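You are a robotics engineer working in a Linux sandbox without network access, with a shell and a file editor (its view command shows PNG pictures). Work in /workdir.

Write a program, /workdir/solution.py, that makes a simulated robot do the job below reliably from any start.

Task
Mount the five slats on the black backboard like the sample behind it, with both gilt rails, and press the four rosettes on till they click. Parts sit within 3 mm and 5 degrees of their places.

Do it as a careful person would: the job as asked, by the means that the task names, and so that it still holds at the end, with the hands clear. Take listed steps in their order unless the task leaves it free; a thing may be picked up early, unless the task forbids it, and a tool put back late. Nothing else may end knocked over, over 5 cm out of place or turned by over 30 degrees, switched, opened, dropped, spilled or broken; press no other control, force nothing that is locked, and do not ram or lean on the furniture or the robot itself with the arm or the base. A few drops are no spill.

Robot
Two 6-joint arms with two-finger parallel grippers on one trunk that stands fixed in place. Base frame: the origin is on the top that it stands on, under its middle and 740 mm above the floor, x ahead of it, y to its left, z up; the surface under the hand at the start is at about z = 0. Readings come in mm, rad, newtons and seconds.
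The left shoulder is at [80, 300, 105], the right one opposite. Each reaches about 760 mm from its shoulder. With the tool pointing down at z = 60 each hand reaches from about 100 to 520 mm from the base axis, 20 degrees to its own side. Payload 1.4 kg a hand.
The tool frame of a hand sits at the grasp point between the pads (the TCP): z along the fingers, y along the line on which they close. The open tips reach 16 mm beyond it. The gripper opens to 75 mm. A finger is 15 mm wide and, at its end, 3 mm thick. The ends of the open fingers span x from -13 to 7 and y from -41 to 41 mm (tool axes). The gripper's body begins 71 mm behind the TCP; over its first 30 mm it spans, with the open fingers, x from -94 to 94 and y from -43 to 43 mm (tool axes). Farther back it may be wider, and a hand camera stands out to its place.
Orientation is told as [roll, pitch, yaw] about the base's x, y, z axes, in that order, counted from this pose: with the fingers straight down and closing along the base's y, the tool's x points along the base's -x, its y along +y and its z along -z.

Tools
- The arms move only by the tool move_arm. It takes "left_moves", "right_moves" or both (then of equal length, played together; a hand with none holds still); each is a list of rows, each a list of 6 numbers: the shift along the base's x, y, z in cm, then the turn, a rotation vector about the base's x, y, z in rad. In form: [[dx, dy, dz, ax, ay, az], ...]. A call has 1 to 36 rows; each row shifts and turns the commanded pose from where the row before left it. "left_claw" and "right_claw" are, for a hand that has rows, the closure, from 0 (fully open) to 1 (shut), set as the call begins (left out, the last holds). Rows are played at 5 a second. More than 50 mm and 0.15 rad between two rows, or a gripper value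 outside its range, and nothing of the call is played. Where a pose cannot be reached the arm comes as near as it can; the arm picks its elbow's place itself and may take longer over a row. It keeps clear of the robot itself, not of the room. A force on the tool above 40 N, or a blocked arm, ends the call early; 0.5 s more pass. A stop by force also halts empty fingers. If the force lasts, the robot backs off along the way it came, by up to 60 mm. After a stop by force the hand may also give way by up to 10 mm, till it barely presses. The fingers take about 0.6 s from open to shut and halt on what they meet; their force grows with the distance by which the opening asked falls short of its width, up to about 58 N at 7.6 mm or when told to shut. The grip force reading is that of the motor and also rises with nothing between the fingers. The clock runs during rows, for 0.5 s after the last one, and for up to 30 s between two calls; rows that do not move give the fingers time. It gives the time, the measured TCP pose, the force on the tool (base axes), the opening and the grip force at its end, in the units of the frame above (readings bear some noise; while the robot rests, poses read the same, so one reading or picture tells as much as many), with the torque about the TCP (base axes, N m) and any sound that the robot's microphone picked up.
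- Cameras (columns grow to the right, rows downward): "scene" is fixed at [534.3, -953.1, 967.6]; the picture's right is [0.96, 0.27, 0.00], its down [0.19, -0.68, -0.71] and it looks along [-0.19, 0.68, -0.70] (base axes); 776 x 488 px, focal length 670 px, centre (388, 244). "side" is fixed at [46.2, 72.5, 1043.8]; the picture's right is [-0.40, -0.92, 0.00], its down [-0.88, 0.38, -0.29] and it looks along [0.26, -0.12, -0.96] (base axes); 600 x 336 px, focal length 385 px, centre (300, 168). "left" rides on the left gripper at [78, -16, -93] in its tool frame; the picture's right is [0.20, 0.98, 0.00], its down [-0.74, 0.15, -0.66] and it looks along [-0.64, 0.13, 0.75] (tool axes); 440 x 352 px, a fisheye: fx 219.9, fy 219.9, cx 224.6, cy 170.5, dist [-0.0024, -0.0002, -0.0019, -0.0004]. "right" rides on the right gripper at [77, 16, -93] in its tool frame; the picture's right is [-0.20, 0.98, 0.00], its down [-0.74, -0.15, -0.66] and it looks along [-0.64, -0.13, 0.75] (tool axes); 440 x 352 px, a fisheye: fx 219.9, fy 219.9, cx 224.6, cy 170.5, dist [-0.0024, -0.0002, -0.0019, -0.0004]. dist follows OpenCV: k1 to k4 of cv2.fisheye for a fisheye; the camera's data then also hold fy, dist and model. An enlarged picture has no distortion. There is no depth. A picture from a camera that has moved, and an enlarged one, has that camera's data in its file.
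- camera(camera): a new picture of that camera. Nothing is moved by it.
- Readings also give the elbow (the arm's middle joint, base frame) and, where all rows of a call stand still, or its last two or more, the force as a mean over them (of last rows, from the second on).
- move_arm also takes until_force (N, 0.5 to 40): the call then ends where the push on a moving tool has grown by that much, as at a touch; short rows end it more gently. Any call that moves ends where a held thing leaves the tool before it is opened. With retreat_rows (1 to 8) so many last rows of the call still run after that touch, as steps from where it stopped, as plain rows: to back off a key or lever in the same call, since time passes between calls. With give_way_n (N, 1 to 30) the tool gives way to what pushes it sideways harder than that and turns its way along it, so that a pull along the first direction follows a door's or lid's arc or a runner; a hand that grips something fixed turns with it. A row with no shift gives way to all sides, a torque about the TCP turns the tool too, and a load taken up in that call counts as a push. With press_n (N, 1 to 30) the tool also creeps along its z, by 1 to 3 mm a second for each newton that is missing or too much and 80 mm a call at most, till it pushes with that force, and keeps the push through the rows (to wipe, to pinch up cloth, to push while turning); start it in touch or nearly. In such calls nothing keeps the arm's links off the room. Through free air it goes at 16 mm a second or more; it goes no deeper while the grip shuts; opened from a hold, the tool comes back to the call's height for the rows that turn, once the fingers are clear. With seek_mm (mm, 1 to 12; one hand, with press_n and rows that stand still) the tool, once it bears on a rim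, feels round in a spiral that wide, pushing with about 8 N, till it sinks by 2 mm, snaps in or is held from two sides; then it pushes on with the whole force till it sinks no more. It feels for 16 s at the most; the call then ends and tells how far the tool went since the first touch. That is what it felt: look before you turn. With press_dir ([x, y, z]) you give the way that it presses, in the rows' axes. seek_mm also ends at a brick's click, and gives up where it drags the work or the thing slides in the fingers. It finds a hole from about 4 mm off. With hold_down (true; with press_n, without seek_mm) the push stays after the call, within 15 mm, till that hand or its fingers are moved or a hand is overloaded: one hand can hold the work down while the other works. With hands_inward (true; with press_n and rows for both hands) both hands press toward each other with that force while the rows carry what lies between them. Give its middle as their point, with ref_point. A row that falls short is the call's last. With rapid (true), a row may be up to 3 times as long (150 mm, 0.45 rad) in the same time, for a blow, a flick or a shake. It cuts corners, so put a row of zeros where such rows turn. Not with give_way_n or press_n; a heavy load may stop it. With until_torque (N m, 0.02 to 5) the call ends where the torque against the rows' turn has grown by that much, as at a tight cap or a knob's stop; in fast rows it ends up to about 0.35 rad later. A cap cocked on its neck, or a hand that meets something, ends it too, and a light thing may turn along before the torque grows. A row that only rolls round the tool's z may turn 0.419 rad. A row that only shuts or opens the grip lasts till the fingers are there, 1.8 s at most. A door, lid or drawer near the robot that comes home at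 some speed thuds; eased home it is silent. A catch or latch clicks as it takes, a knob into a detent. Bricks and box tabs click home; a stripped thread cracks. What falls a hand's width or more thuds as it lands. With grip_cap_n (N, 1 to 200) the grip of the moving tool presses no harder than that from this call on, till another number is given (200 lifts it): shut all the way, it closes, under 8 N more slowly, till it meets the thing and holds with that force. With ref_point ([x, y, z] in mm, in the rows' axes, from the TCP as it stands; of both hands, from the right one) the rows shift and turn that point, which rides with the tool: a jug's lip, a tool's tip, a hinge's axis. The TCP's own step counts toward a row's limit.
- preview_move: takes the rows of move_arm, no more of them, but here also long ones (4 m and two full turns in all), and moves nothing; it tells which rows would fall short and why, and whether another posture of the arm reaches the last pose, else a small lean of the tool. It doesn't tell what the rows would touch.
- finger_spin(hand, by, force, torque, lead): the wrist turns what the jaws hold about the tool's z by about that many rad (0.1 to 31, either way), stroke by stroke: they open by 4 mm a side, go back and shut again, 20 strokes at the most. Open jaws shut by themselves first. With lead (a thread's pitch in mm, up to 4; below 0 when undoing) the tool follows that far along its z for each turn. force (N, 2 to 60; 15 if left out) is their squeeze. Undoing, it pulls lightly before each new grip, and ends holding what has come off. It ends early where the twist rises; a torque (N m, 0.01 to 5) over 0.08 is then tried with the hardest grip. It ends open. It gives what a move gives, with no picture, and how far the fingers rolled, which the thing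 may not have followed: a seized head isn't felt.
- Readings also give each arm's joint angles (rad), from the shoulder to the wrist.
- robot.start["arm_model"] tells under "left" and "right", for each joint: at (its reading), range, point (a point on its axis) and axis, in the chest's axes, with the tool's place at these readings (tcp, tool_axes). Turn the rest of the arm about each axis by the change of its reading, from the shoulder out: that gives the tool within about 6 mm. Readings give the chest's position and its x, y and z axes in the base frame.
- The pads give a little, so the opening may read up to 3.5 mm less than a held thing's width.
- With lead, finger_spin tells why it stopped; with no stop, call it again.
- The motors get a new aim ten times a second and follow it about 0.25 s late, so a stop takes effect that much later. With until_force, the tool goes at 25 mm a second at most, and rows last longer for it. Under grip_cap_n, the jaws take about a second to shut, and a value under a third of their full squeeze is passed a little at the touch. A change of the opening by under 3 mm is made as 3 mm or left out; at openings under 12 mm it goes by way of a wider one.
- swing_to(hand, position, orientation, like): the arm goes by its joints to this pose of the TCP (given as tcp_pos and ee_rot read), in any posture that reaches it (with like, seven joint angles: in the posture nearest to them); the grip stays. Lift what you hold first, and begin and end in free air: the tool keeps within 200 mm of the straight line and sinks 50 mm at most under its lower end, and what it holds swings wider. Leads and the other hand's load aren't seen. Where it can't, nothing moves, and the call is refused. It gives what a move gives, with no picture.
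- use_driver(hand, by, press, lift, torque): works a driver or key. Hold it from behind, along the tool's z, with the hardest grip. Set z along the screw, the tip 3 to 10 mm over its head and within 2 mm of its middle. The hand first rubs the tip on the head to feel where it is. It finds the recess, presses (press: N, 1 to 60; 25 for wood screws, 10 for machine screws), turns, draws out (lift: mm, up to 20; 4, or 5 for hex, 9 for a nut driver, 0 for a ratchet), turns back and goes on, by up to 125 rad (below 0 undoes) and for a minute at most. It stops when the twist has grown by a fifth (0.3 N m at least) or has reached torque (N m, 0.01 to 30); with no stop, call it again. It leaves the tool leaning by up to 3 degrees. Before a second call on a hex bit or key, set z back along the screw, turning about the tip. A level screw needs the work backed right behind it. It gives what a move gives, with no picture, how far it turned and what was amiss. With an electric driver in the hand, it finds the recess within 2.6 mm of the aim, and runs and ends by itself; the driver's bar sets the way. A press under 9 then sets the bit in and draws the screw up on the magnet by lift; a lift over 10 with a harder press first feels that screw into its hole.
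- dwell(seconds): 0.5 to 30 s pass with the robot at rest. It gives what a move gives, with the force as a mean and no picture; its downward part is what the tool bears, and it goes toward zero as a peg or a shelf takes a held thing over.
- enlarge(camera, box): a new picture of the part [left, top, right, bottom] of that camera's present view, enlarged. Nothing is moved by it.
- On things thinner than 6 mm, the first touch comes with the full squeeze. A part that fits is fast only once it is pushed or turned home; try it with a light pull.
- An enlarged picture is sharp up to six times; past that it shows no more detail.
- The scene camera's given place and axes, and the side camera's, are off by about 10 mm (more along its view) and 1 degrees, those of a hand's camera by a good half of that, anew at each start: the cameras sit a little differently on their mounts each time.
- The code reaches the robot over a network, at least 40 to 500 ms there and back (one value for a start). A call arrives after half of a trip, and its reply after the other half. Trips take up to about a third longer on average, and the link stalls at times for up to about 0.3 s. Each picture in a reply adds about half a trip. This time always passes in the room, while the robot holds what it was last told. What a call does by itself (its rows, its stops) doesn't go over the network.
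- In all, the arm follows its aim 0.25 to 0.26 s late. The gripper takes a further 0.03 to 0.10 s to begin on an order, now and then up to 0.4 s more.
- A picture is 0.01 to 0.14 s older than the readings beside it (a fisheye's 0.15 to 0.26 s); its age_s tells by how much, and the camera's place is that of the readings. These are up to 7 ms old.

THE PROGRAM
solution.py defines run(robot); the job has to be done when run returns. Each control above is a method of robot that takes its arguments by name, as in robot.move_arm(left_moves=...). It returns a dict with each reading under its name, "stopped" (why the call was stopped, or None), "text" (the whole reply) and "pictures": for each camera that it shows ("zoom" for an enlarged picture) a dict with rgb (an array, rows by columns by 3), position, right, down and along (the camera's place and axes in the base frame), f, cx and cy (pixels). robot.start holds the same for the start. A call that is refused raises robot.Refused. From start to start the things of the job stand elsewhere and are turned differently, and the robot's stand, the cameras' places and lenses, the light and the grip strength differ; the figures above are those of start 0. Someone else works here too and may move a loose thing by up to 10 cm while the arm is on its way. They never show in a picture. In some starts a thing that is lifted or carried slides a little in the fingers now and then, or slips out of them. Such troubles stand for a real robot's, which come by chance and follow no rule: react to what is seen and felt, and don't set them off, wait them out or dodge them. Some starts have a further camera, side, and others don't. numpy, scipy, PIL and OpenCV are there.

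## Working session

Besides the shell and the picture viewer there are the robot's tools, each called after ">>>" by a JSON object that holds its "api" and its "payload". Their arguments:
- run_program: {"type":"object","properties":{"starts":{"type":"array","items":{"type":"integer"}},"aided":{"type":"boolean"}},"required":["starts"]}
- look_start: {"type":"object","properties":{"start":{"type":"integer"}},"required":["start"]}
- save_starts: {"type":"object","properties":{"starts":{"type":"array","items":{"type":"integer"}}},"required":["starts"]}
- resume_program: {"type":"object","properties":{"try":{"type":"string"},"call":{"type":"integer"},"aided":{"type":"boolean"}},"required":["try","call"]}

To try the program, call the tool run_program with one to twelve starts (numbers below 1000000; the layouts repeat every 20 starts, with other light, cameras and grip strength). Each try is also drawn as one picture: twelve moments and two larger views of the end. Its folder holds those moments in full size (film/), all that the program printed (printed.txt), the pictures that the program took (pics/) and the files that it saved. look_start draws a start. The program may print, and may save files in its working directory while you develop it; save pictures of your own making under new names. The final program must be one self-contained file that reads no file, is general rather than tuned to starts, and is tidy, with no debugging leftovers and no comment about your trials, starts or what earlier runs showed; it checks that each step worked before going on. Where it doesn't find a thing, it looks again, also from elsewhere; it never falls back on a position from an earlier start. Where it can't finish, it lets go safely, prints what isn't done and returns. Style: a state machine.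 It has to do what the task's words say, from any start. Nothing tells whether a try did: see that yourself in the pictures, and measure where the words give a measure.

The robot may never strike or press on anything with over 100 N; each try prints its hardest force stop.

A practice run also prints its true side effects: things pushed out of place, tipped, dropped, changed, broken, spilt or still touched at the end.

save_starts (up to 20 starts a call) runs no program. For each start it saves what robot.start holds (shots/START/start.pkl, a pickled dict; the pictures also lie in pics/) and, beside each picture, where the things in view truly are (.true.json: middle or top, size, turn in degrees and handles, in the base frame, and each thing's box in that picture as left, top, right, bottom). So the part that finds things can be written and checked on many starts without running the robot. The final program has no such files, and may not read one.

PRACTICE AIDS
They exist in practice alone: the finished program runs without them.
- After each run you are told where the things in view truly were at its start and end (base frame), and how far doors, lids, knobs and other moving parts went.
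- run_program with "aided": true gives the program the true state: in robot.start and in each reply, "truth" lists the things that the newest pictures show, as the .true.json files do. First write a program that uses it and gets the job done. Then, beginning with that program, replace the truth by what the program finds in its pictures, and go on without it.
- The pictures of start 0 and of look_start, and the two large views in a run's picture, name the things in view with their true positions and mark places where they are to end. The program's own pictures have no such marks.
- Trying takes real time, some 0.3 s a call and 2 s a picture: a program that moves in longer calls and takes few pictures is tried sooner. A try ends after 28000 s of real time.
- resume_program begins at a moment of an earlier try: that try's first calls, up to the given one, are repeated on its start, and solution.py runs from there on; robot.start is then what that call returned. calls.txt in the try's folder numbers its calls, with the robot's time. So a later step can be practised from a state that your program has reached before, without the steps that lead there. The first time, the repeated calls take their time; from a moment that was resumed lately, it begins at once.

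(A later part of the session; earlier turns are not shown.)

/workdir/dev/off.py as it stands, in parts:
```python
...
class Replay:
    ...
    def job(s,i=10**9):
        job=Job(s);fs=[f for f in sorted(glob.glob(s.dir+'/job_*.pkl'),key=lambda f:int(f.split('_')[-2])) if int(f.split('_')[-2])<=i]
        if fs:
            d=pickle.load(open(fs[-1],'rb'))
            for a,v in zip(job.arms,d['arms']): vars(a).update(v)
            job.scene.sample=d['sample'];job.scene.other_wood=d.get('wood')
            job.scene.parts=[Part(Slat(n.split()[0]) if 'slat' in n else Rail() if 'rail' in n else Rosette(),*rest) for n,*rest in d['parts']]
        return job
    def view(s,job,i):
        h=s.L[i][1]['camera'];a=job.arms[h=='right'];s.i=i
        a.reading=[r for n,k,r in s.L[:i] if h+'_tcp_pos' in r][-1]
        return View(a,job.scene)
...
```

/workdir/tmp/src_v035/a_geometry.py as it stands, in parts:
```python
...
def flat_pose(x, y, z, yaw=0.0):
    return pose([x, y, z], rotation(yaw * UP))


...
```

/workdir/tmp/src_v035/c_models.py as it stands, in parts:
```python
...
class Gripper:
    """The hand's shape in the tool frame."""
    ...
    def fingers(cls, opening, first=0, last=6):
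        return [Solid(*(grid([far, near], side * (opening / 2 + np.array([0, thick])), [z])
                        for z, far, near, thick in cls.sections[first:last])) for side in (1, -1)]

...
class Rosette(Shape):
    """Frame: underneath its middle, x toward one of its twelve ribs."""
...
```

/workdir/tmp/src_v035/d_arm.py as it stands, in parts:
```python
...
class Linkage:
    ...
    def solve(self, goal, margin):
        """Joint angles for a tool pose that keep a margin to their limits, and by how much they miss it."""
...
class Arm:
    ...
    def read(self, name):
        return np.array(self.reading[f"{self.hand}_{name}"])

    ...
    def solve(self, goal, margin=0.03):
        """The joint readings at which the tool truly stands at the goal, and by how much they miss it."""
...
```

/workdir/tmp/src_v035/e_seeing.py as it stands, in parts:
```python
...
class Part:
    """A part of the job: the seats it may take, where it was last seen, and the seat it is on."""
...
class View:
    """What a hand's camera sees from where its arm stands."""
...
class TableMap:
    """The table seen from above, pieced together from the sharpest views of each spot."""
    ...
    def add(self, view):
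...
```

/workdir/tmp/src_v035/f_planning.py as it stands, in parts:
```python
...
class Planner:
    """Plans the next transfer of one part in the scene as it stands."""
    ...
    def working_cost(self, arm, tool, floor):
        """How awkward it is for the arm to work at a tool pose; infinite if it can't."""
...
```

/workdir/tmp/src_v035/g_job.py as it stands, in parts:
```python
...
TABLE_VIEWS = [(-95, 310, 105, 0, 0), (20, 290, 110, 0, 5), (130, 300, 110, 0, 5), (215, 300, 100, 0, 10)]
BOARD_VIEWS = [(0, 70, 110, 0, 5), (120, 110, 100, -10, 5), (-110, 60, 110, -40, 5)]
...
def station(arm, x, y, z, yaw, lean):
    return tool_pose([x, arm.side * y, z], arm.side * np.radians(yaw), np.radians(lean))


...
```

View /workdir/tmp/o.png

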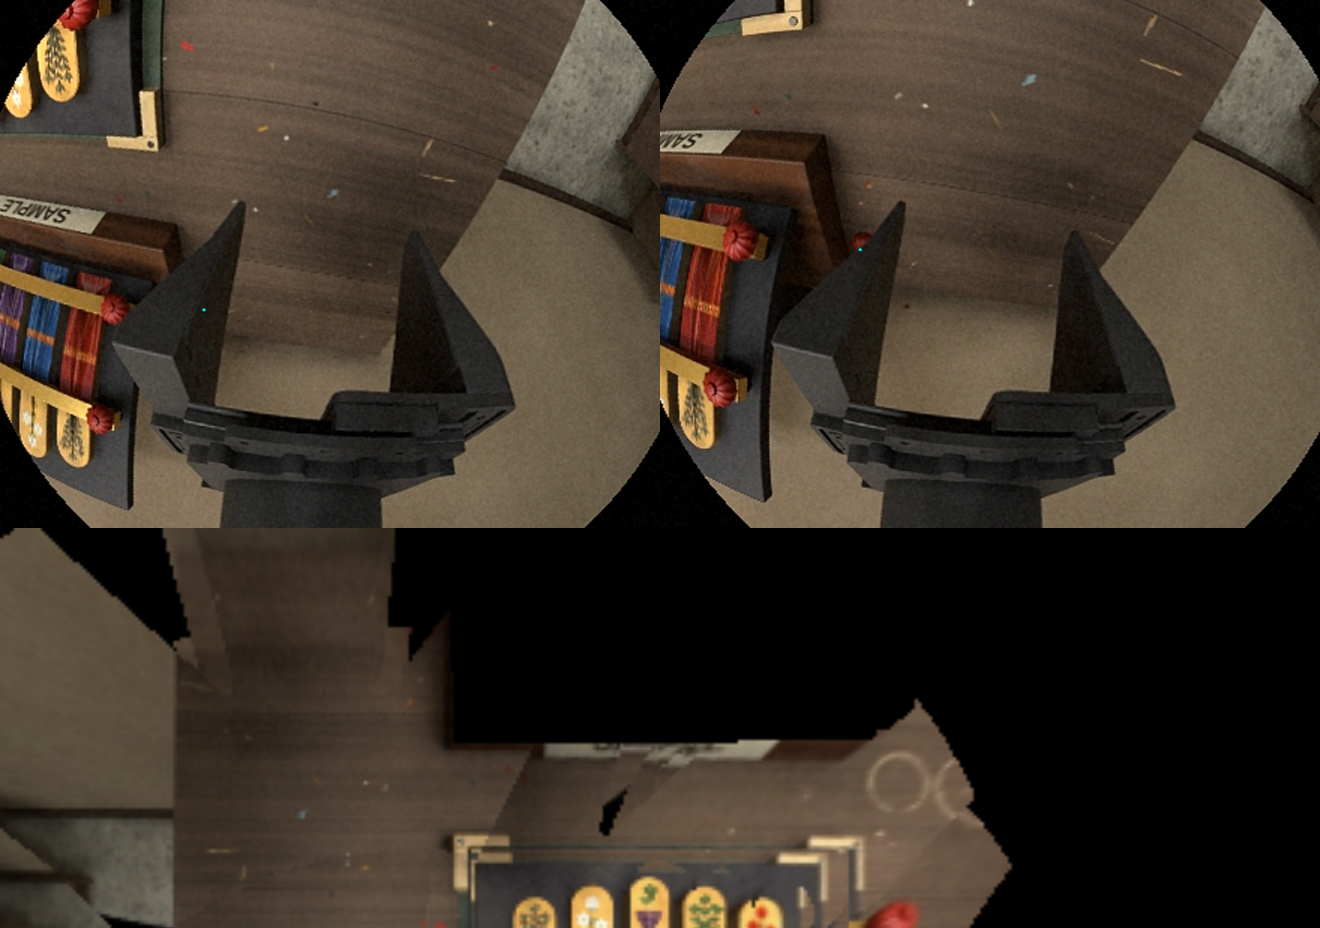

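```bash
cd /workdir && cat src/c_models.py
```

```text
# ----------------------------------------------------------------------------
# Colours and shapes of the parts, the backboard, the sample and the hand
# ----------------------------------------------------------------------------

WARM = np.array([1.0, 0.0, -0.9])
RUDDY = np.array([1.0, -1.35, 0.0])
BRIGHT = np.array([0.4, 0.4, 0.2])
SUNLIT = np.array([0.8, 0.3, -0.4])
GILT = np.r_[0.15 * WARM, 1.0]
WARM_GREY = np.array([1.06, 1.0, 0.96])

# Hue and its tolerance in degrees, and the saturation and brightness from which on a colour counts.
PAINTS = {"red": (5, 10, 0.48, 12), "orange": (22, 6, 0.55, 12), "gold": (36, 9, 0.47, 12),
          "green": (120, 35, 0.25, 12), "blue": (216, 20, 0.3, 12), "purple": (288, 40, 0.19, 12),
          "bare": (39, 8, 0.2, 60)}

BOARD_FACE = 20.0
THICKNESS = 12.0
HOLE_RADIUS = 3.65


def paint_share(colours, paint):
    """How well each of a two-dimensional array of colours matches a paint, from 0 to 1."""
    hue, saturation, value = np.moveaxis(cv2.cvtColor(colours.astype(np.float32), cv2.COLOR_RGB2HSV), -1, 0)
    middle, tolerance, palest, darkest = PAINTS[paint]
    off = ((hue - middle + 180) % 360 - 180) / tolerance
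    return np.exp(-off ** 4) * np.clip((saturation - palest) / 0.08 + 0.5, 0, 1) * np.clip(value / darkest - 1, 0, 1)


@dataclass
class Patch:
    """A rounded rectangle of paint along a part's middle line."""

    paint: str
    start: float
    end: float
    width: float
    rounding: float = 0.0
    weight: float = 1.0

    def distance(self, points):
        corner = np.array([self.end - self.start, self.width]) / 2 - self.rounding
        beyond = np.abs(points[..., :2] - [(self.start + self.end) / 2, 0]) - corner
        return norm(np.maximum(beyond, 0), axis=-1) + np.minimum(beyond.max(axis=-1), 0) - self.rounding


@dataclass(eq=False)
class Grasp:
    """The tool's pose in a part's frame, how awkward it is, and whether it will do for mounting the part."""

    pose: np.ndarray
    cost: float
    mounts: bool

    @staticmethod
    def at(place, yaw, lean, roll=0.0, cost=0.0, mounts=True):
        """A grasp with the middle of the pads' ends on the place; the angles are in degrees."""
        tool = tool_pose(place, *np.radians([yaw, lean, roll])) @ pose(-Gripper.pad)
        return Grasp(tool, cost + abs(lean) / 10 + abs(roll) / 4, mounts and abs(lean) <= 20)


class Gripper:
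    """The hand's shape in the tool frame."""

    full_opening = 75.0
    pad = np.array([-1.0, 0.0, 11.0])
    # A finger's sections: z, far x, near x and thickness.
    sections = [(16.0, -5.3, 4.5, 2.7), (10.0, -13.0, 4.5, 3.8), (-11.0, -31.5, 4.5, 7.6),
                (-30.0, -48.0, 4.5, 15.6), (-45.0, -73.0, 4.5, 22.0), (-60.0, -90.0, 8.0, 23.0)]
    body = Solid(grid([-94, 8], [-43, 43], [-90, -60]), grid([-94, -60], [-17, 17], [-110]))
    roll_axis = np.array([-44.5, 0.0, 0.0])
    wrist = Solid(ring(32, -90) + roll_axis, ring(42, -270) + roll_axis)

    @classmethod
    def fingers(cls, opening, first=0, last=6):
        return [Solid(*(grid([far, near], side * (opening / 2 + np.array([0, thick])), [z])
                        for z, far, near, thick in cls.sections[first:last])) for side in (1, -1)]

    @classmethod
    def motor(cls, roll):
        """The wrist's motor, which does not roll with the hand."""
        return Solid(grid([-99, 30], [-30, 30], [-196, -138]) @ rotation(-roll * UP) + cls.roll_axis)

    @classmethod
    def outline(cls, opening):
        outlines = []
        for side in (1, -1):
            outer = [[near, side * (opening / 2 + thick), z] for z, _, near, thick in cls.sections[:5]]
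            inner = [[far, side * (opening / 2 + max(-z, 0) / 16), z] for z, far, _, _ in cls.sections[:4]]
            corners = np.array((inner[::-1] + outer)[::-side])
            outlines += [line_outline(a, b, int(norm(b - a) / 2.5), -BRIGHT) for a, b in zip(corners, corners[1:])]
        return Outline.joined(outlines)


class Shape:
    """What the kinds of parts have in common."""

    height = THICKNESS
    paint_height = 7.0
    least_support = 0.6
    doubt_in_fingers = (4, 2, 2.5, 0.04, 0.06, 0.05)
    # How far it sinks onto its pins, and whether it has to be pressed on.
    plunge = 9.0
    pressed = False
    # The spots that deserve an enlarged picture, and the turns that a measurement has to tell apart.
    details = []
    lookalikes = [np.eye(4)]
    # The turns with which it may be brought to a target.
    turns = [np.eye(4)]
    on_side = False
    face_down = False

    def ways_up(self):
        """This shape, and the one that the part has once it has tipped over."""
        return [self]

    def fits(self, opening):
        """Whether fingers that have shut to this opening may be holding the part."""
        return -3.8 < opening - self.width < 2.0

    def mounts_from(self, frame):
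        return True


class Slat(Shape):
    """Frame: underneath, midway between the holes, x toward the gilt head."""

    layer = 1
    width = 40.0
    paint_height = THICKNESS
    foot = -72.5
    hem = 52.5
    holes = grid([-47.5, 47.5], [0], [0])
    yaws = np.radians(np.arange(0, 360, 6))
    # Lanes between the pins, and crosswise in front of the board, where a slat changes ends.
    stops = ([flat_pose(0, y, BOARD_FACE) for y in (27, -27, 81, -81)]
             + [flat_pose(-128, y, 0, yaw) for y in (40, -40) for yaw in (np.pi / 2, -np.pi / 2)])
    lengths = {"red": 186.0, "blue": 197.0, "purple": 206.0, "green": 197.0, "orange": 186.0}
    channels = {"red": RUDDY, "blue": (-1.0, 0.0, 1.0), "purple": (1.0, -2.0, 1.0),
                "green": (-1.0, 1.5, -0.5), "orange": RUDDY}
    grasps = [Grasp.at([x, 0, 7.5], yaw, lean, cost=abs(x - 12) / 10, mounts=lean >= -10)
              for x, yaw, lean in grid([12, -10, 30, 45, 60, 80], [0, 180], [0, 10, 20, -10, -20])]

    def __init__(self, colour):
        self.colour, self.name = colour, f"{colour} slat"
        self.tip, half = self.foot + self.lengths[colour], self.width / 2
        neck = self.tip - half
        self.patches = [Patch(colour, self.foot, self.hem, self.width, weight=0.7),
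                        Patch("gold", self.hem, self.tip, self.width, rounding=10.0, weight=0.3)]
        self.robe = Outline.joined([
            self.body(self.channels[colour]),
            line_outline([self.hem, 6, 0], [self.hem, half - 2, 0], 5, [0, -1, 0]),
            line_outline([self.hem, 2 - half, 0], [self.hem, -6, 0], 5, [0, -1, 0])])
        self.head = Outline.joined([
            line_outline([self.hem + 3, -half, 0], [neck, -half, 0], 5, WARM, 0.3),
            line_outline([neck, half, 0], [self.hem + 3, half, 0], 5, WARM, 0.3),
            arc_outline([neck, 0, 0], half, -np.pi / 2, np.pi / 2, 14, WARM, 0.5)])
        plan = np.vstack([ring(half, 0) + [neck, 0, 0], grid([self.foot], [-half, half], [0])])
        self.solid = Solid(plan, plan + self.height * UP)

    def ways_up(self):
        return [self, FaceDownSlat(self.colour)]

    def mounts_from(self, frame):
        """One that is taken on edge from the other hand is laid down first, since there is no way back."""
        return tilt_of(frame) < 1.0

    def body(self, channel):
        """The outline of the sides up to the head, the foot and the holes."""
        half = self.width / 2
        return Outline.joined([
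            line_outline([self.foot + 2, -half, 0], [self.hem - 2, -half, 0], 26, channel, 0.5),
            line_outline([self.hem - 2, half, 0], [self.foot + 2, half, 0], 26, channel, 0.5),
            line_outline([self.foot, half - 2, 0], [self.foot, 2 - half, 0], 10, channel, 0.7),
            arc_outline(self.holes[0], HOLE_RADIUS, 2 * np.pi, 0, 14, channel),
            arc_outline(self.holes[1], HOLE_RADIUS, 1.8 * np.pi, 0.2 * np.pi, 12, channel)])

    def outline(self, eye):
        side_shows = (np.cross(self.head.tangents, UP) * (eye - self.head.points)).sum(axis=1) > 0
        return Outline.joined([self.robe, self.head.only(~side_shows)]).moved(pose(self.height * UP))


class FaceDownSlat(Slat):
    """A slat with its bare back up. One hand holds it out on edge, and the other takes it from the front."""

    face_down = True
    flip = pose(THICKNESS * UP, rotation([np.pi, 0, 0]))
    grasps = [Grasp.at([x, 0, 7.5], yaw, lean, cost=abs(x - 75) / 30, mounts=False)
              for x, yaw, lean in grid([75, 95, -50], [0, 180], [0, 10, 20, -10])]

    def __init__(self, colour):
        super().__init__(colour)
        self.patches = [Patch("bare", self.foot, self.tip, self.width, rounding=10.0)]
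        self.robe = self.body(SUNLIT)
        self.lookalikes = [np.eye(4), flat_pose(self.foot + self.tip, 0, 0, np.pi)]
        middle = np.array([self.foot + self.tip, 0, self.height]) / 2
        self.turns = [flat_pose(0, 0, 0, yaw) @ pose(0, rotation([roll, 0, 0])) @ pose(-middle)
                      for yaw, roll in np.radians(grid([0, 180], [90, -90]))]

    def ways_up(self):
        return [self, Slat(self.colour)]


class Rail(Shape):
    """Frame: underneath, midway between the holes, x along the rail."""

    name = "gilt rail"
    layer = 2
    length = 320.0
    width = 16.0
    # Only one end shows while it is held, which tells little of its height and slant.
    doubt_in_fingers = (4, 2, 0.3, 0.002, 0.002, 0.05)
    holes = grid([-148, 148], [0], [0])
    plunge = 21.0
    details = [ring(14, THICKNESS) + hole for hole in holes]
    turns = [flat_pose(0, 0, 0, yaw) for yaw in (0, np.pi)]
    stops = ([flat_pose(x, y, 0, np.pi / 2) for x, y in ((190, 120), (190, -120), (-120, 0))]
             + [flat_pose(x, y, 0) for x, y in grid([-10, 40], [250, -250])])
    yaws = np.radians(np.arange(0, 180, 3))
    patches = [Patch("gold", -length / 2, length / 2, width)]
    solid = Solid(grid([-length / 2, length / 2], [-width / 2, width / 2], [0, THICKNESS]))
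    # The camera sees the nearer hole only from a grasp close to it.
    grasps = [Grasp.at([-end * x, 0, 8.0], 90 - 90 * end, lean, cost=abs(x - 80) / 10, mounts=60 < x < 100)
              for x, end, lean in grid([80, 68, 95, 40, 0, 120, 140], [1, -1], [0, 10, 20, 30])]

    def ways_up(self):
        return [self, TippedRail()]

    def mounts_from(self, frame):
        """Its slant in the fingers is known well enough only if it was taken from the flat table."""
        return frame[2, 3] == 0.0

    def rim(self, hole):
        return arc_outline(hole + self.height * UP, HOLE_RADIUS, 2 * np.pi, 0, 14, SUNLIT, 0.3)

    def outline(self, eye):
        half, top = np.array([self.length, self.width, self.height]) / 2, self.height * UP
        faces = np.vstack([np.eye(3), -np.eye(3)])
        shows = faces @ (eye - top / 2) > np.tile(half, 2)
        outlines = [self.rim(hole) for hole in self.holes if not self.on_side]
        for front, back in itertools.product(faces[shows], faces[~shows]):
            middle, along = top / 2 + (front + back) * half, np.cross(front, back) * half
            if along[0] or norm(np.cross(unit(along), unit(eye - middle))) > 0.8:
                outlines.append(line_outline(middle - along, middle + along, 70 if along[0] else 6, GILT, 0.5))
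        return Outline.joined(outlines)


class TippedRail(Rail):
    """A rail on its narrow side. It is taken by its upper half and stood on an edge, from which it falls flat."""

    on_side = True
    width, height = Rail.height, Rail.width
    least_support = 0.8
    turns = [turn @ pose(11.0 * UP, rotation([roll, 0, 0])) @ pose(-Rail.width / 2 * UP)
             for turn, roll in itertools.product(Rail.turns, np.radians([52, -52]))]
    solid = Solid(grid([-Rail.length / 2, Rail.length / 2], [-width / 2, width / 2], [0, height]))
    grasps = [Grasp.at([-end * x, 0, 13.0], 90 - 90 * end, lean, cost=abs(x - 60) / 10, mounts=False)
              for x, end, lean in grid([60, 30, 90, 120], [1, -1], [0, 15, 30])]

    def ways_up(self):
        return [self, Rail()]


class Rosette(Shape):
    """Frame: underneath its middle, x toward one of its twelve ribs."""

    name = "rosette"
    layer = 3
    width = 24.0
    height = 16.5
    least_support = 0.5
    pressed = True
    details = [np.vstack([ring(13, 0), ring(13, 10)])]
    lookalikes = [flat_pose(0, 0, 0, yaw) for yaw in np.radians([0, 10, -10])]
    holes = np.zeros((1, 3))
    turns = [flat_pose(0, 0, 0, yaw) for yaw in np.radians(np.arange(0, 360, 15))]
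    yaws = (0.0,)
    stops = [flat_pose(x, y, 0) for x, y in ((110, 235), (110, -235), (170, 260), (170, -260), (195, 0))]
    patches = [Patch("red", -11.5, 11.5, 23.0, rounding=11.5, weight=1.0)]
    profile = np.array([(12.9, 0.0), (12.9, 2.8), (12.9, 5.6), (12.9, 8.3), (11.2, 10.5), (7.8, 13.1),
                        (5.2, 13.2), (3.4, 15.9), (1.0, height)])
    solid = Solid(ring(12.0, 0.0, 12), ring(12.0, 9.0, 12), ring(4.5, height, 12))
    # The steep and the rolled grasps get at a rosette that lies against the sample's stand.
    attitudes = np.vstack([grid([0, 10, 20, 30, 37, -10, -20], [0]), grid([44, 48], [0, 10, -10])])
    grasps = [Grasp.at(rotation(np.radians(yaw) * UP) @ [-lean / 18, 0, 8.3 + abs(lean) / 50], yaw, lean, roll)
              for yaw, (lean, roll) in itertools.product(range(0, 360, 15), attitudes)]

    def __init__(self):
        level = np.arange(0, len(self.profile) - 0.9, 0.125)
        radius, height = (np.interp(level, range(len(self.profile)), column) for column in self.profile.T)
        spokes = ring(1.0, 0.0, 240)
        ribbed = spokes * (0.91 + 0.09 * np.abs(np.arange(240) % 20 / 10 - 1) ** 1.4)[:, None]
        self.surface = (radius[:, None, None] * ribbed + height[:, None, None] * UP).reshape(-1, 3)

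    def outline(self, eye, count=120):
        """The silhouette: the outermost surface point in each direction round the line of sight."""
        sight = unit(UP * self.height / 2 - eye)
        across = unit(np.cross(sight, UP) + 1e-9)
        along = np.cross(across, sight)
        offsets = self.surface - eye
        flat = (offsets @ across + 1j * (offsets @ along)) / (offsets @ sight)
        sector = np.round(np.angle(flat) / (2 * np.pi) * count).astype(int) % count
        order = np.lexsort((np.abs(flat), sector))
        rim = order[np.r_[np.diff(sector[order]) > 0, True]]
        way = np.roll(flat[rim], -1) - np.roll(flat[rim], 1)
        return Outline.of(self.surface[rim], unit(np.outer(way.real, across) + np.outer(way.imag, along)), RUDDY, 0.5)


class Backboard:
    """The backboard with its pins and posts, in the world frame."""

    face = BOARD_FACE
    pin_height = 9.0
    post_height = 33.0
    rows = (-47.5, 47.5)
    columns = (108.0, 54.0, 0.0, -54.0, -108.0)
    pins = grid(rows, columns, [face])
    posts = grid(rows, [148.0, -148.0], [face])
    slab = Solid(grid([-82, 149], [-165, 165], [2, face]))
    brackets = [Solid(grid(xs, ys, [0, 18]))
                for xs, ys in itertools.product([(-97, -47), (114, 164)], [(130, 179.5), (-130, -179.5)])]
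    pin = Solid(ring(3.0, 0.0, 4), ring(3.0, pin_height, 4))
    post = Solid(ring(3.0, 0.0, 4), ring(3.0, post_height, 4))
    collar = Solid(ring(9.0, 0.0), ring(9.0, THICKNESS))
    studs = np.vstack([pins + UP * pin_height / 2, posts + UP * (THICKNESS + post_height) / 2])

    @classmethod
    def solids(cls):
        return ([(solid, np.eye(4)) for solid in [cls.slab] + cls.brackets]
                + [(cls.pin, pose(foot)) for foot in cls.pins]
                + [(solid, pose(foot)) for foot in cls.posts for solid in (cls.post, cls.collar)])

    @classmethod
    def outline(cls, eye):
        pin = [(2.9, 0.0), (2.9, cls.pin_height - 2.5), (1.8, cls.pin_height)]
        post = [(2.9, THICKNESS), (2.9, cls.post_height - 2.5), (1.8, cls.post_height)]
        return Outline.joined([turned_outline(foot, pin, eye, 14, WARM) for foot in cls.pins]
                              + [turned_outline(foot, post, eye, 10, WARM, 0.6) for foot in cls.posts])

    @classmethod
    def slat_seats(cls):
        return [flat_pose(0, y, cls.face) for y in cls.columns]

    @classmethod
    def rail_seats(cls):
        return [flat_pose(x, 0, cls.face + THICKNESS, np.pi / 2) for x in cls.rows]

    @classmethod
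    def rosette_seats(cls):
        return [pose(foot + 2 * THICKNESS * UP) for foot in cls.posts]


class Sample:
    """The finished piece on its stand. Frame: on the table under the middle of the stand's front."""

    # The sample's own backboard frame, and roughly where the stand is looked for.
    board = pose([69.5, 0.0, 116.0], rotation([0, -np.radians(65), 0])) @ pose(-Backboard.face * UP)
    behind_board = pose([243.0, 0.0, 0.0])
    stand = Solid(grid([0, 169], [-180, 180], [0, 30]))
    panel = Solid(apply(board, Backboard.slab.corners))
    slats = Solid(apply(board, grid([-73, 134], [-128, 128], [Backboard.face, Backboard.face + THICKNESS])))
    prop = Solid(grid([45, 155], [-125, 125], [30]), grid([155], [-125, 125], [240]))
    wall = Solid(grid([202, 230], [-600, 600], [0, 400]))
    solids = (stand, panel, slats, prop, wall)
```

```bash
cd /workdir && cat src/d_arm.py src/f_planning.py
```

```text
# ----------------------------------------------------------------------------
# The arms
# ----------------------------------------------------------------------------

STILL = np.zeros(6)


class Linkage:
    """An arm's joints as the robot describes them, in the robot's base frame."""

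    # Rough masses of the links (kg), and the last joint that carries each.
    masses = ((1.4, 1), (1.0, 2), (0.8, 3), (0.9, 5))
    # Nearer to full stretch, the joints' friction reads as a large force on the tool.
    elbow, straightest_elbow = 2, 0.62

    def __init__(self, start, hand):
        model = start["arm_model"][hand]
        chest = pose(start["chest position"], np.array(start["chest axes"]).T)
        self.moving = [index for index, (low, high) in enumerate(model["range"]) if high > low]
        self.rest = np.array(model["at"])[self.moving]
        self.limits = np.array(model["range"])[self.moving].T
        self.limits[0, self.elbow] = self.straightest_elbow
        self.points = apply(chest, model["point"])[self.moving]
        self.axes = unit(np.array(model["axis"])[self.moving] @ chest[:3, :3].T)
        self.rest_tool = chest @ pose(model["tcp"], Rotation.from_matrix(np.array(model["tool_axes"]).T).as_matrix())

    def chain(self, angles):
        """The tool's pose, and each joint's point and axis."""
        frame, points, axes = np.eye(4), [], []
        for point, axis, turn in zip(self.points, self.axes, angles - self.rest):
            points.append(apply(frame, point))
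            axes.append(frame[:3, :3] @ axis)
            turned = rotation(axis * turn)
            frame = frame @ pose(point - turned @ point, turned)
        return frame @ self.rest_tool, np.array(points), np.array(axes)

    def tool(self, angles):
        return self.chain(angles)[0]

    def load(self, angles):
        """The torque of the arm's own weight on each joint, in N m."""
        tool, points, axes = self.chain(angles)
        middles = [points[1:3].mean(axis=0), points[2:4].mean(axis=0), points[4], 0.6 * points[5] + 0.4 * tool[:3, 3]]
        torques, sideways = np.zeros(len(angles)), np.c_[axes[:, 1], -axes[:, 0]]
        for middle, (mass, last) in zip(middles, self.masses):
            torques[:last + 1] += 9.8e-3 * mass * ((middle - points)[:, :2] * sideways).sum(axis=1)[:last + 1]
        return torques

    def heading(self, place):
        """The direction from the shoulder to a place."""
        return np.arctan2(*(place - self.points[0])[1::-1])

    def solve(self, goal, margin):
        """Joint angles for a tool pose that keep a margin to their limits, and by how much they miss it."""
        angles, low, high = self.rest.copy(), self.limits[0] + margin, self.limits[1] - margin
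        angles[0] += self.axes[0, 2] * (self.heading(goal[:3, 3]) - self.heading(self.rest_tool[:3, 3]))
        for _ in range(25):
            tool, points, axes = self.chain(angles)
            miss = np.r_[goal[:3, 3] - tool[:3, 3], 200 * rotation_vector(goal[:3, :3] @ tool[:3, :3].T)]
            jacobian = np.c_[np.cross(axes, tool[:3, 3] - points), 200 * axes].T
            jacobian *= np.where(miss @ jacobian > 0, angles < high, angles > low)
            step = np.linalg.solve(jacobian.T @ jacobian + 50 * np.eye(len(angles)), miss @ jacobian)
            step *= min(1.0, 0.6 / (np.abs(step).max() + 1e-9))
            previous, angles = angles, np.clip(angles + step, low, high)
            if np.abs(angles - previous).max() < 1e-4:
                break
        return angles, norm(miss)


class Arm:
    """One arm with its gripper and camera, steered in the world frame."""

    # Doubt in the joints' zeros, their give under load, the base's pose and the hand's mounting.
    doubts = np.array([[0.04] * 6, [0.01] * 6, [30, 30, 3, 0.006, 0.006, 0.05], [1.5, 1.5, 1.5, 0.008, 0.008, 0.008]])
    # A fading shake frees the joints from their friction and centres their play.
    shake = np.array([3.5, -2.8, 2.2, -1.7, 1.3, -0.9, 0.5, 0.0])
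    foot = Solid(ring(42, 0, 12), ring(42, 62, 12))
    shoulder = Solid(ring(63, 62, 12), ring(60, 165, 12))
    trunk = Solid(grid([-80, 20], [-50, 50], [0, 500]))

    def __init__(self, robot, hand):
        self.robot, self.hand = robot, hand
        self.side = 1 if hand == "left" else -1
        self.linkage = Linkage(robot.start, hand)
        self.reading = robot.start
        self.base = np.eye(4)
        self.errors = np.zeros(self.doubts.shape)
        self.sightings = []
        self.pictures = [Picture(robot.start["pictures"][hand])]
        roll, pitch, yaw = self.read("ee_rot")
        self.told_eye = inv(tool_pose(self.read("tcp_pos"), yaw, -pitch, roll)) @ self.pictures[0].told_pose
        self.eye = self.told_eye
        self.gains = np.ones(3)
        self.lens = Solid(apply(self.eye, grid([-11, 11], [-11, 11], [1, -21])), grid([-15], [-8, 8], [-112, -135]))
        self.held = None
        self.grip = None
        self.way_down = []
        self.clicked = False

    def read(self, name):
        return np.array(self.reading[f"{self.hand}_{name}"])

    @property
    def angles(self):
        return self.read("joint angles")[self.linkage.moving]

    @property
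    def opening(self):
        return float(self.read("width"))

    @property
    def empty(self):
        """Whether the fingers have shut on nothing."""
        return self.opening < 4.0

    @property
    def tool(self):
        return self.tool_at(self.angles, self.errors)

    def tool_at(self, angles, errors):
        zeros, give, base, mounting = errors
        bent = angles + zeros + give * self.linkage.load(angles)
        return nudged(nudged(self.base, base) @ self.linkage.tool(bent), mounting)

    def solve(self, goal, margin=0.03):
        """The joint readings at which the tool truly stands at the goal, and by how much they miss it."""
        zeros, give, base, mounting = self.errors
        bent, miss = self.linkage.solve(inv(nudged(self.base, base)) @ goal @ inv(nudged(np.eye(4), mounting)), margin)
        angles = bent - zeros
        for _ in range(2):
            angles = bent - zeros - give * self.linkage.load(angles)
        return angles, miss

    def robot_solids(self):
        """The foot and shoulder of this arm and the trunk, which the hands have to keep clear of."""
        foot = pose(self.linkage.points[0] * [1, 1, 0])
        base = nudged(self.base, self.errors[2])
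        return [(self.foot, base @ foot), (self.shoulder, base @ foot), (self.trunk, base)]

    def heading(self, frame):
        """The world direction from the shoulder to a pose."""
        return np.arctan2(*(frame[:3, 3] - apply(self.base, self.linkage.points[0]))[1::-1])

    def find_fingers(self):
        """Measures how the camera sits on the hand, from the open fingers in the pictures so far."""
        picture = self.pictures[0].with_colours(np.mean([each.smooth for each in self.pictures], axis=0))
        outline, told = Gripper.outline(Gripper.full_opening), inv(self.told_eye)
        shifts = grid(*[np.arange(-15, 15.1, 1.5)] * 3)
        pixels = picture.project(apply(told, outline.points + shifts[:, None]))
        across = 1.5 * edge_normals(picture, outline.moved(told))
        contrast = np.tanh((picture.colours(pixels + across) - picture.colours(pixels - across)) @ BRIGHT / 8)
        guess = told @ pose(shifts[contrast.mean(axis=1).argmax()])
        fit = fit_outline([picture], lambda _: outline, guess, [6, 6, 6, 0.008, 0.008, 0.008], (2, 1.5, 1, 0.7), told)
        self.eye = inv(fit.pose)

    def calibrate(self, camera):
        """Fits the arm's errors to the camera poses measured on the backboard, with this one added."""
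        self.sightings.append((self.angles, camera))
        self.find_fingers()

        def misses(scaled):
            errors = scaled.reshape(self.doubts.shape) * self.doubts
            twists = [twist_between(self.tool_at(angles, errors) @ self.eye, seen) / np.repeat([0.5, 0.003], 3)
                      for angles, seen in self.sightings]
            return np.concatenate(twists + [scaled])

        solution = least_squares(misses, (self.errors / self.doubts).ravel(), loss="soft_l1", f_scale=2.0, max_nfev=8)
        self.errors = solution.x.reshape(self.doubts.shape) * self.doubts

    def between(self, start, end, stride):
        """Poses on the straight way from start to end that turn the wrist the way it can.
        They lie closer at both ends, so that the soft arm isn't set swinging."""
        first, last = (np.r_[frame[:3, 3], tool_angles(frame)] for frame in (start, end))
        for values, frame in ((first, start), (last, end)):
            values[3] = self.heading(frame) + wrapped(values[3] - self.heading(frame))
        count = int(1.4 * max(norm((last - first)[:3]) / stride, norm((last - first)[3:]) / 0.1)) + 1
        shares = np.sin(np.arange(1, count + 1) / count * np.pi / 2) ** 2
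        return [tool_pose(values[:3], *values[3:]) for values in first + np.outer(shares, last - first)]

    def play(self, rows, opening=None, **options):
        """Plays rows of base-frame steps (mm, rad), till their end or till a call is stopped."""
        if opening is not None:
            options[f"{self.hand}_claw"] = float(np.clip(1 - opening / Gripper.full_opening, 0, 1))
        rows = np.array(rows, float) * [0.1, 0.1, 0.1, 1, 1, 1]
        for first in range(0, len(rows), 36):
            self.reading = self.robot.move_arm(**{f"{self.hand}_moves": rows[first:first + 36].tolist()}, **options)
            for sound in re.findall(r"snap|click|pop", " ".join(re.findall(r"heard:.*", self.reading["text"]))):
                self.clicked = sound != "pop"
            if self.reading["stopped"]:
                break

    def rows_to(self, goals, stride):
        here, told, rows = self.tool, self.linkage.tool(self.angles), []
        for goal in goals:
            for step in self.between(here, goal, stride):
                previous, told = told, self.linkage.tool(self.solve(step)[0])
                row = np.r_[told[:3, 3] - previous[:3, 3], rotation_vector(told @ inv(previous))]
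                count = int(max(norm(row[:3]) / 45, norm(row[3:]) / 0.14)) + 1
                rows += [row / count] * count
            here = goal
        return rows

    def shaking(self):
        way = np.array([1.0, self.side, 0.8, 0.002, 0.002, 0.005 * self.side])
        return [STILL] + [row for step in np.diff(self.shake, prepend=0.0) for row in (step * way, STILL)]

    def move(self, *goals, stride=30.0, settle=False, opening=None):
        """Moves the tool through the goals; gives whether it got near the last one."""
        self.way_down = []
        self.play(self.rows_to(goals, stride) + (self.shaking() if settle else []) + [STILL] * 2, opening)
        return not self.reading["stopped"] and norm((self.tool - goals[-1])[:3, 3]) < 20.0

    def descend(self, *goals, stride):
        """Moves the tool down through the goals; gives whether nothing held it up."""
        rows = self.rows_to(goals, stride)
        self.way_down += rows
        self.play(rows + self.shaking() + [STILL] * 2)
        short = self.tool[2, 3] - goals[-1][2, 3]
        return short < (4.5 if self.read("ft_force")[2] > 4.0 else 8.0)

    def back_up(self):
        """Takes the last descent back, and with it the push on whatever held the tool up."""
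        rows, self.way_down = [-row for row in self.way_down[::-1]], []
        self.play(rows + [STILL] * 2)

    def feel_in(self, force):
        """Lowers the tool, feels round for the hole if it lands on a rim, and pushes with the force."""
        self.play([STILL] * 5, press_n=force, press_dir=[0, 0, -1], seek_mm=4)

    def press_home(self):
        """Presses down, harder and harder, till a click is heard."""
        for force in (20, 30):
            if not self.clicked:
                self.feel_in(force)
        if not self.clicked:
            self.play([np.r_[-1.5 * UP, 0, 0, 0]] * 36, until_force=36)

    def set_opening(self, opening):
        self.play([STILL] * 3, opening)

    def photograph(self):
        return Picture(self.robot.camera(camera=self.hand)["pictures"][self.hand], self.gains)

    def enlarge(self, box):
        reply = self.robot.enlarge(camera=self.hand, box=[int(edge) for edge in box])
        return Picture(reply["pictures"]["zoom"], self.gains)

    def balance_white(self):
        """Takes the camera's colour cast out, by the backboard and the gripper in the picture's middle."""
        middle = self.photograph().smooth[110:335, 130:320].reshape(-1, 3) + 1
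        self.gains *= WARM_GREY / np.median(middle / middle[:, 1:2], axis=0)


# ----------------------------------------------------------------------------
# Planning: which arm takes a part how, and where it puts it
# ----------------------------------------------------------------------------

LIFT_HEIGHT = 48.0
TRAVEL_HEIGHT = 88.0
CLEAR_OF_SAMPLE = 105.0
TURNING_LINE = -15.0
FARTHEST_ACROSS = 270.0
FINGER_ROOM = 5.5
STOP_COST = 6.0
# Where a slat passes from hand to hand, counted from between the arms' feet, and how near the hands come.
MEETING_AHEAD = 250.0
MEETING_HEIGHT = 160.0
HANDS_APART = 55.0


@dataclass
class Transfer:
    """One arm's carrying a part to a target, which lies on a seat or is a stop on the way."""

    arm: Arm
    grasp: Grasp
    source: np.ndarray
    target: np.ndarray
    seat: np.ndarray
    cost: float


def backed_off(tool, height):
    """A pose so much higher: straight up at first, then back along the fingers."""
    back = (height - 10.0) / tool[2, 2] if height > 10.0 else 0.0
    return raised(tool, min(height, 10.0)) @ pose(back * UP)


def way_out(tool, scene):
    """The poses that lead from a working pose up into free air, away from the sample."""
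    rise = max(LIFT_HEIGHT - tool[2, 3], 0.0)
    lifted = backed_off(tool, rise)
    x, y, z = lifted[:3, 3]
    free = [min(x, scene.sample[0, 3] - CLEAR_OF_SAMPLE), y, max(z, TRAVEL_HEIGHT)]
    return [raised(tool, min(rise, 10.0)), lifted, pose(free, tool[:3, :3])]


def clear_of_trunk(tool):
    """A pose drawn ahead if it lies so close before the trunk that the wrist can't turn there."""
    x, y, z = tool[:3, 3]
    return pose([max(x, TURNING_LINE) if abs(y) < 200 else x, y, z], tool[:3, :3])


class Planner:
    """Plans the next transfer of one part in the scene as it stands."""

    def __init__(self, arms, scene, part, shape=None):
        self.arms, self.scene, self.part, self.shape = arms, scene, part, shape or part.shape
        self.solids = (Backboard.solids() + scene.sample_solids() + scene.part_solids(without=(part,))
                       + [solid for arm in arms for solid in arm.robot_solids()])
        self.backs = [inv(frame) for _, frame in self.solids]
        self.skins = [apply(frame, solid.skin()) for solid, frame in self.solids]
        self.tops = np.array([skin[:, 2].max() for skin in self.skins])
        opening = self.shape.width + 2 * FINGER_ROOM
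        self.tips = Gripper.fingers(opening, 0, 3)
        self.hand = Gripper.fingers(opening, 2) + [Gripper.body, Gripper.wrist]
        self.known_costs = {}
        self.start = levelled(part.pose)

    def clearance(self, bodies, frame, floor):
        """How near the bodies at the frame come to the things that stand higher than the floor."""
        corners = apply(frame, np.vstack([body.corners for body in bodies]))
        low, high, back = corners.min(axis=0) - 15, corners.max(axis=0) + 15, inv(frame)
        nearest = 15.0 if floor else min(15.0, corners[:, 2].min())
        for index in np.flatnonzero(self.tops > max(floor, low[2])):
            nearest = min(nearest, self.solids[index][0].distance(apply(self.backs[index], corners)).min())
            skin = self.skins[index]
            close = apply(back, skin[((skin > low) & (skin < high)).all(axis=1)])
            nearest = min([nearest] + [body.distance(close).min() for body in bodies if len(close)])
        return nearest

    def working_cost(self, arm, tool, floor):
        """How awkward it is for the arm to work at a tool pose; infinite if it can't."""
        key = (arm.hand, tool.round(2).tobytes())
        if key not in self.known_costs:
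            self.known_costs[key] = np.inf
            angles, miss = arm.solve(tool, margin=0.08)
            above, lifted, free = way_out(tool, self.scene)
            reaches = miss < 1.0 and max(arm.solve(step)[1] for step in (lifted, free)) < 4.0
            if reaches and arm.side * tool[1, 3] > -FARTHEST_ACROSS:
                steps = [tool, above, lifted] + arm.between(lifted, free, 30.0)
                hand = self.hand + [arm.lens, Gripper.motor(angles[5])]
                tips_room = min(self.clearance(self.tips, step, floor + 4) for step in steps)
                hand_room = min(self.clearance(hand, step, 0) for step in steps)
                if tips_room > -3.0 and hand_room > 2.0:
                    slack = np.minimum(angles - arm.linkage.limits[0], arm.linkage.limits[1] - angles)
                    squeeze = max(7.0 - tips_room, 7.0 - hand_room / 2, 0)
                    self.known_costs[key] = 25 * np.maximum(0.4 - slack, 0).sum() + squeeze ** 2 / 3
        return self.known_costs[key]

    def taking_cost(self, arm, grasp, source):
        """How awkward it is to take the part from a pose; the sample should not hide it from the camera."""
        tool = source @ grasp.pose
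        if any(giver.held and norm((giver.tool - tool)[:3, 3]) < HANDS_APART for giver in self.arms):
            return np.inf
        eye = (source @ backed_off(grasp.pose, 30.0) @ arm.eye)[:3, 3]
        corners = apply(source, self.shape.solid.corners)
        hidden = [solid.hides(apply(inv(frame), eye), apply(inv(frame), corners), -3.0)
                  for solid, frame in self.scene.sample_solids()]
        return grasp.cost + self.working_cost(arm, tool, source[2, 3]) + 20 * np.any(hidden, axis=0).mean()

    def clears(self, frame):
        """Whether the part, carried at the frame, keeps clear of the tall things."""
        return self.clearance([self.shape.solid], frame, TRAVEL_HEIGHT - 20) > 10

    def way_up(self, tool, grip):
        """The way out with the part in hand: one that lies under a shoulder is drawn out before it rises."""
        above, lifted, free = way_out(tool, self.scene)
        shifts = (pose([ahead, 0, 0]) for ahead in range(0, 151, 30))
        shift = next((shift for shift in shifts if self.clears(shift @ free @ grip)), np.eye(4))
        return [above, lifted, shift @ lifted, shift @ free]

    def carrying_way(self, arm, grip, start, end):
        """The poses on the way between two tool poses, and whether the held part clears the tall things
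        on it. Where the straight way won't do, the part is drawn back from the sample while it turns."""
        ends = [self.way_up(tool, grip)[-1] for tool in (start, end)]
        for way in ([], [pose([TURNING_LINE, *tool[1:3, 3]], tool[:3, :3]) for tool in ends]):
            corners = [ends[0], *way, ends[1]]
            steps = [step for leg in zip(corners, corners[1:]) for step in arm.between(*leg, 30.0)]
            if all(self.clears(step @ grip) for step in steps) and all(arm.solve(step)[1] < 4.0 for step in way):
                return way, True
        return way, False

    def best_transfer(self, source, targets, on_seat):
        """The least awkward transfer from a pose to one of the targets, or None."""
        shape, best, limit = self.shape, None, np.inf
        for grasp, arm in itertools.product(sorted(shape.grasps, key=lambda each: each.cost), self.arms):
            if grasp.cost >= limit or (on_seat and not (grasp.mounts and shape.mounts_from(source))):
                continue
            taking = self.taking_cost(arm, grasp, source)
            taking += 5.0 * self.part.failed_grasps[grasp] * (source is self.start)
            for target, turn in itertools.product(targets, shape.turns) if taking < limit else ():
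                turned = target @ turn
                tool = turned @ grasp.pose
                yaw = tool_angles(tool)[0]
                facing = abs(wrapped(yaw - arm.heading(tool))) / 10
                # A red rosette can't be told from a red slat, so the camera should look past it outward.
                facing += 10 * max(-np.sin(yaw) * np.sign(target[1, 3]), 0) * (on_seat and shape.pressed)
                cost = taking + facing + self.working_cost(arm, tool, target[2, 3])
                if cost < limit and self.carrying_way(arm, inv(grasp.pose), source @ grasp.pose, tool)[1]:
                    best, limit = Transfer(arm, grasp, source, turned, target if on_seat else None, cost), cost
        return best

    def stops(self):
        """Free places where the part can be laid down to be taken anew, by either arm."""
        body = [self.shape.solid]
        return [stop for stop in self.shape.stops if self.clearance(body, stop, stop[2, 3] + 4) > 3.0]

    def next_transfer(self):
        """The first transfer of the cheapest route to a seat, or None if there is no route."""
        seats = self.scene.free_seats(self.part)
        if self.shape.face_down:
            x, y, _ = np.mean([apply(arm.base, arm.linkage.points[0]) for arm in self.arms], axis=0)
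            return self.best_transfer(self.start, [pose([x + MEETING_AHEAD, y, MEETING_HEIGHT])], on_seat=False)
        if self.shape.on_side:
            righted = Planner(self.arms, self.scene, self.part, Rail())
            stops = [stop for stop in righted.stops() if righted.best_transfer(stop, seats, on_seat=True)]
            return self.best_transfer(self.start, stops, on_seat=False)
        routes, best, limit = [(0.0, None, self.start)], None, np.inf
        for _ in range(3):
            for cost, first, place in routes:
                last = self.best_transfer(place, seats, on_seat=True)
                if last and cost + last.cost < limit:
                    best, limit = first or last, cost + last.cost
            onward = []
            for stop in self.stops():
                legs = [(cost + STOP_COST + leg.cost, first or leg, stop) for cost, first, place in routes
                        if cost + STOP_COST < limit and place is not stop
                        and (leg := self.best_transfer(place, [stop], on_seat=False))]
                onward += [min(legs, key=lambda route: route[0])] if legs else []
            routes = onward
        return best
```

```bash
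cd /workdir && export OMP_NUM_THREADS=1 OPENBLAS_NUM_THREADS=1 && cat > tmp/cover.py <<'E'
exec(open('dev/off.py').read())
R=Replay('035_1687');job=R.job(420)
job.scene.parts=[]
base={'left':R.view(job,416),'right':R.view(job,420)}
def fake(arm,place,opening=75.):
    v=View.__new__(View);v.arm=arm;v.scene=job.scene;v.pictures=base[arm.hand].pictures;v.tool=station(arm,*place);v.hand=Gripper.fingers(opening)+[Gripper.body];return v
def cover(views):
    t=TableMap(job.scene)
    for arm in job.arms:
        for place,op in views: t.add(fake(arm,place,op))
    s=t.sharpness
    im=cv2.applyColorMap(np.clip(np.log(np.maximum(s,1e-9)/2e-6)*90,0,255).astype('u1'),cv2.COLORMAP_JET);im[s==0]=0
    im=cv2.resize(im[::-1,::-1],None,fx=1.6,fy=1.6,interpolation=cv2.INTER_NEAREST)
    def px(x,y): return (int((570-y)/3*1.6),int((429-x)/3*1.6))
    cv2.rectangle(im,px(244,180),px(413,-180),(255,255,255));cv2.rectangle(im,px(-82,165),px(149,-165),(255,255,255))
    for y in (-400,-300,300,400): cv2.line(im,px(430,y),px(420,y),(255,255,255))
    return im
def check(place):
    for arm in job.arms:
        tool=station(arm,*place);a,miss=arm.solve(tool,0.08)
        part=Part(Rosette(),[],flat_pose(0,0,0));pl=Planner(job.arms,job.scene,part)
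        print(place,arm.hand,'miss',round(miss,1),'cost',round(pl.working_cost(arm,tool,0),1))
if __name__=='__main__':
    T=[(p,75.) for p in TABLE_VIEWS];B=[(p,75.) for p in BOARD_VIEWS]
    ims=[cover(T),cover(T+B),cover(T+[(p,0.) for p in TABLE_VIEWS]),cover(T+B+[(p,0.) for p in TABLE_VIEWS+BOARD_VIEWS])]
    cv2.imwrite('tmp/o.png',np.vstack([np.hstack(ims[:2]),np.hstack(ims[2:])]))
E
python tmp/cover.py
```

```text
(no output)
```

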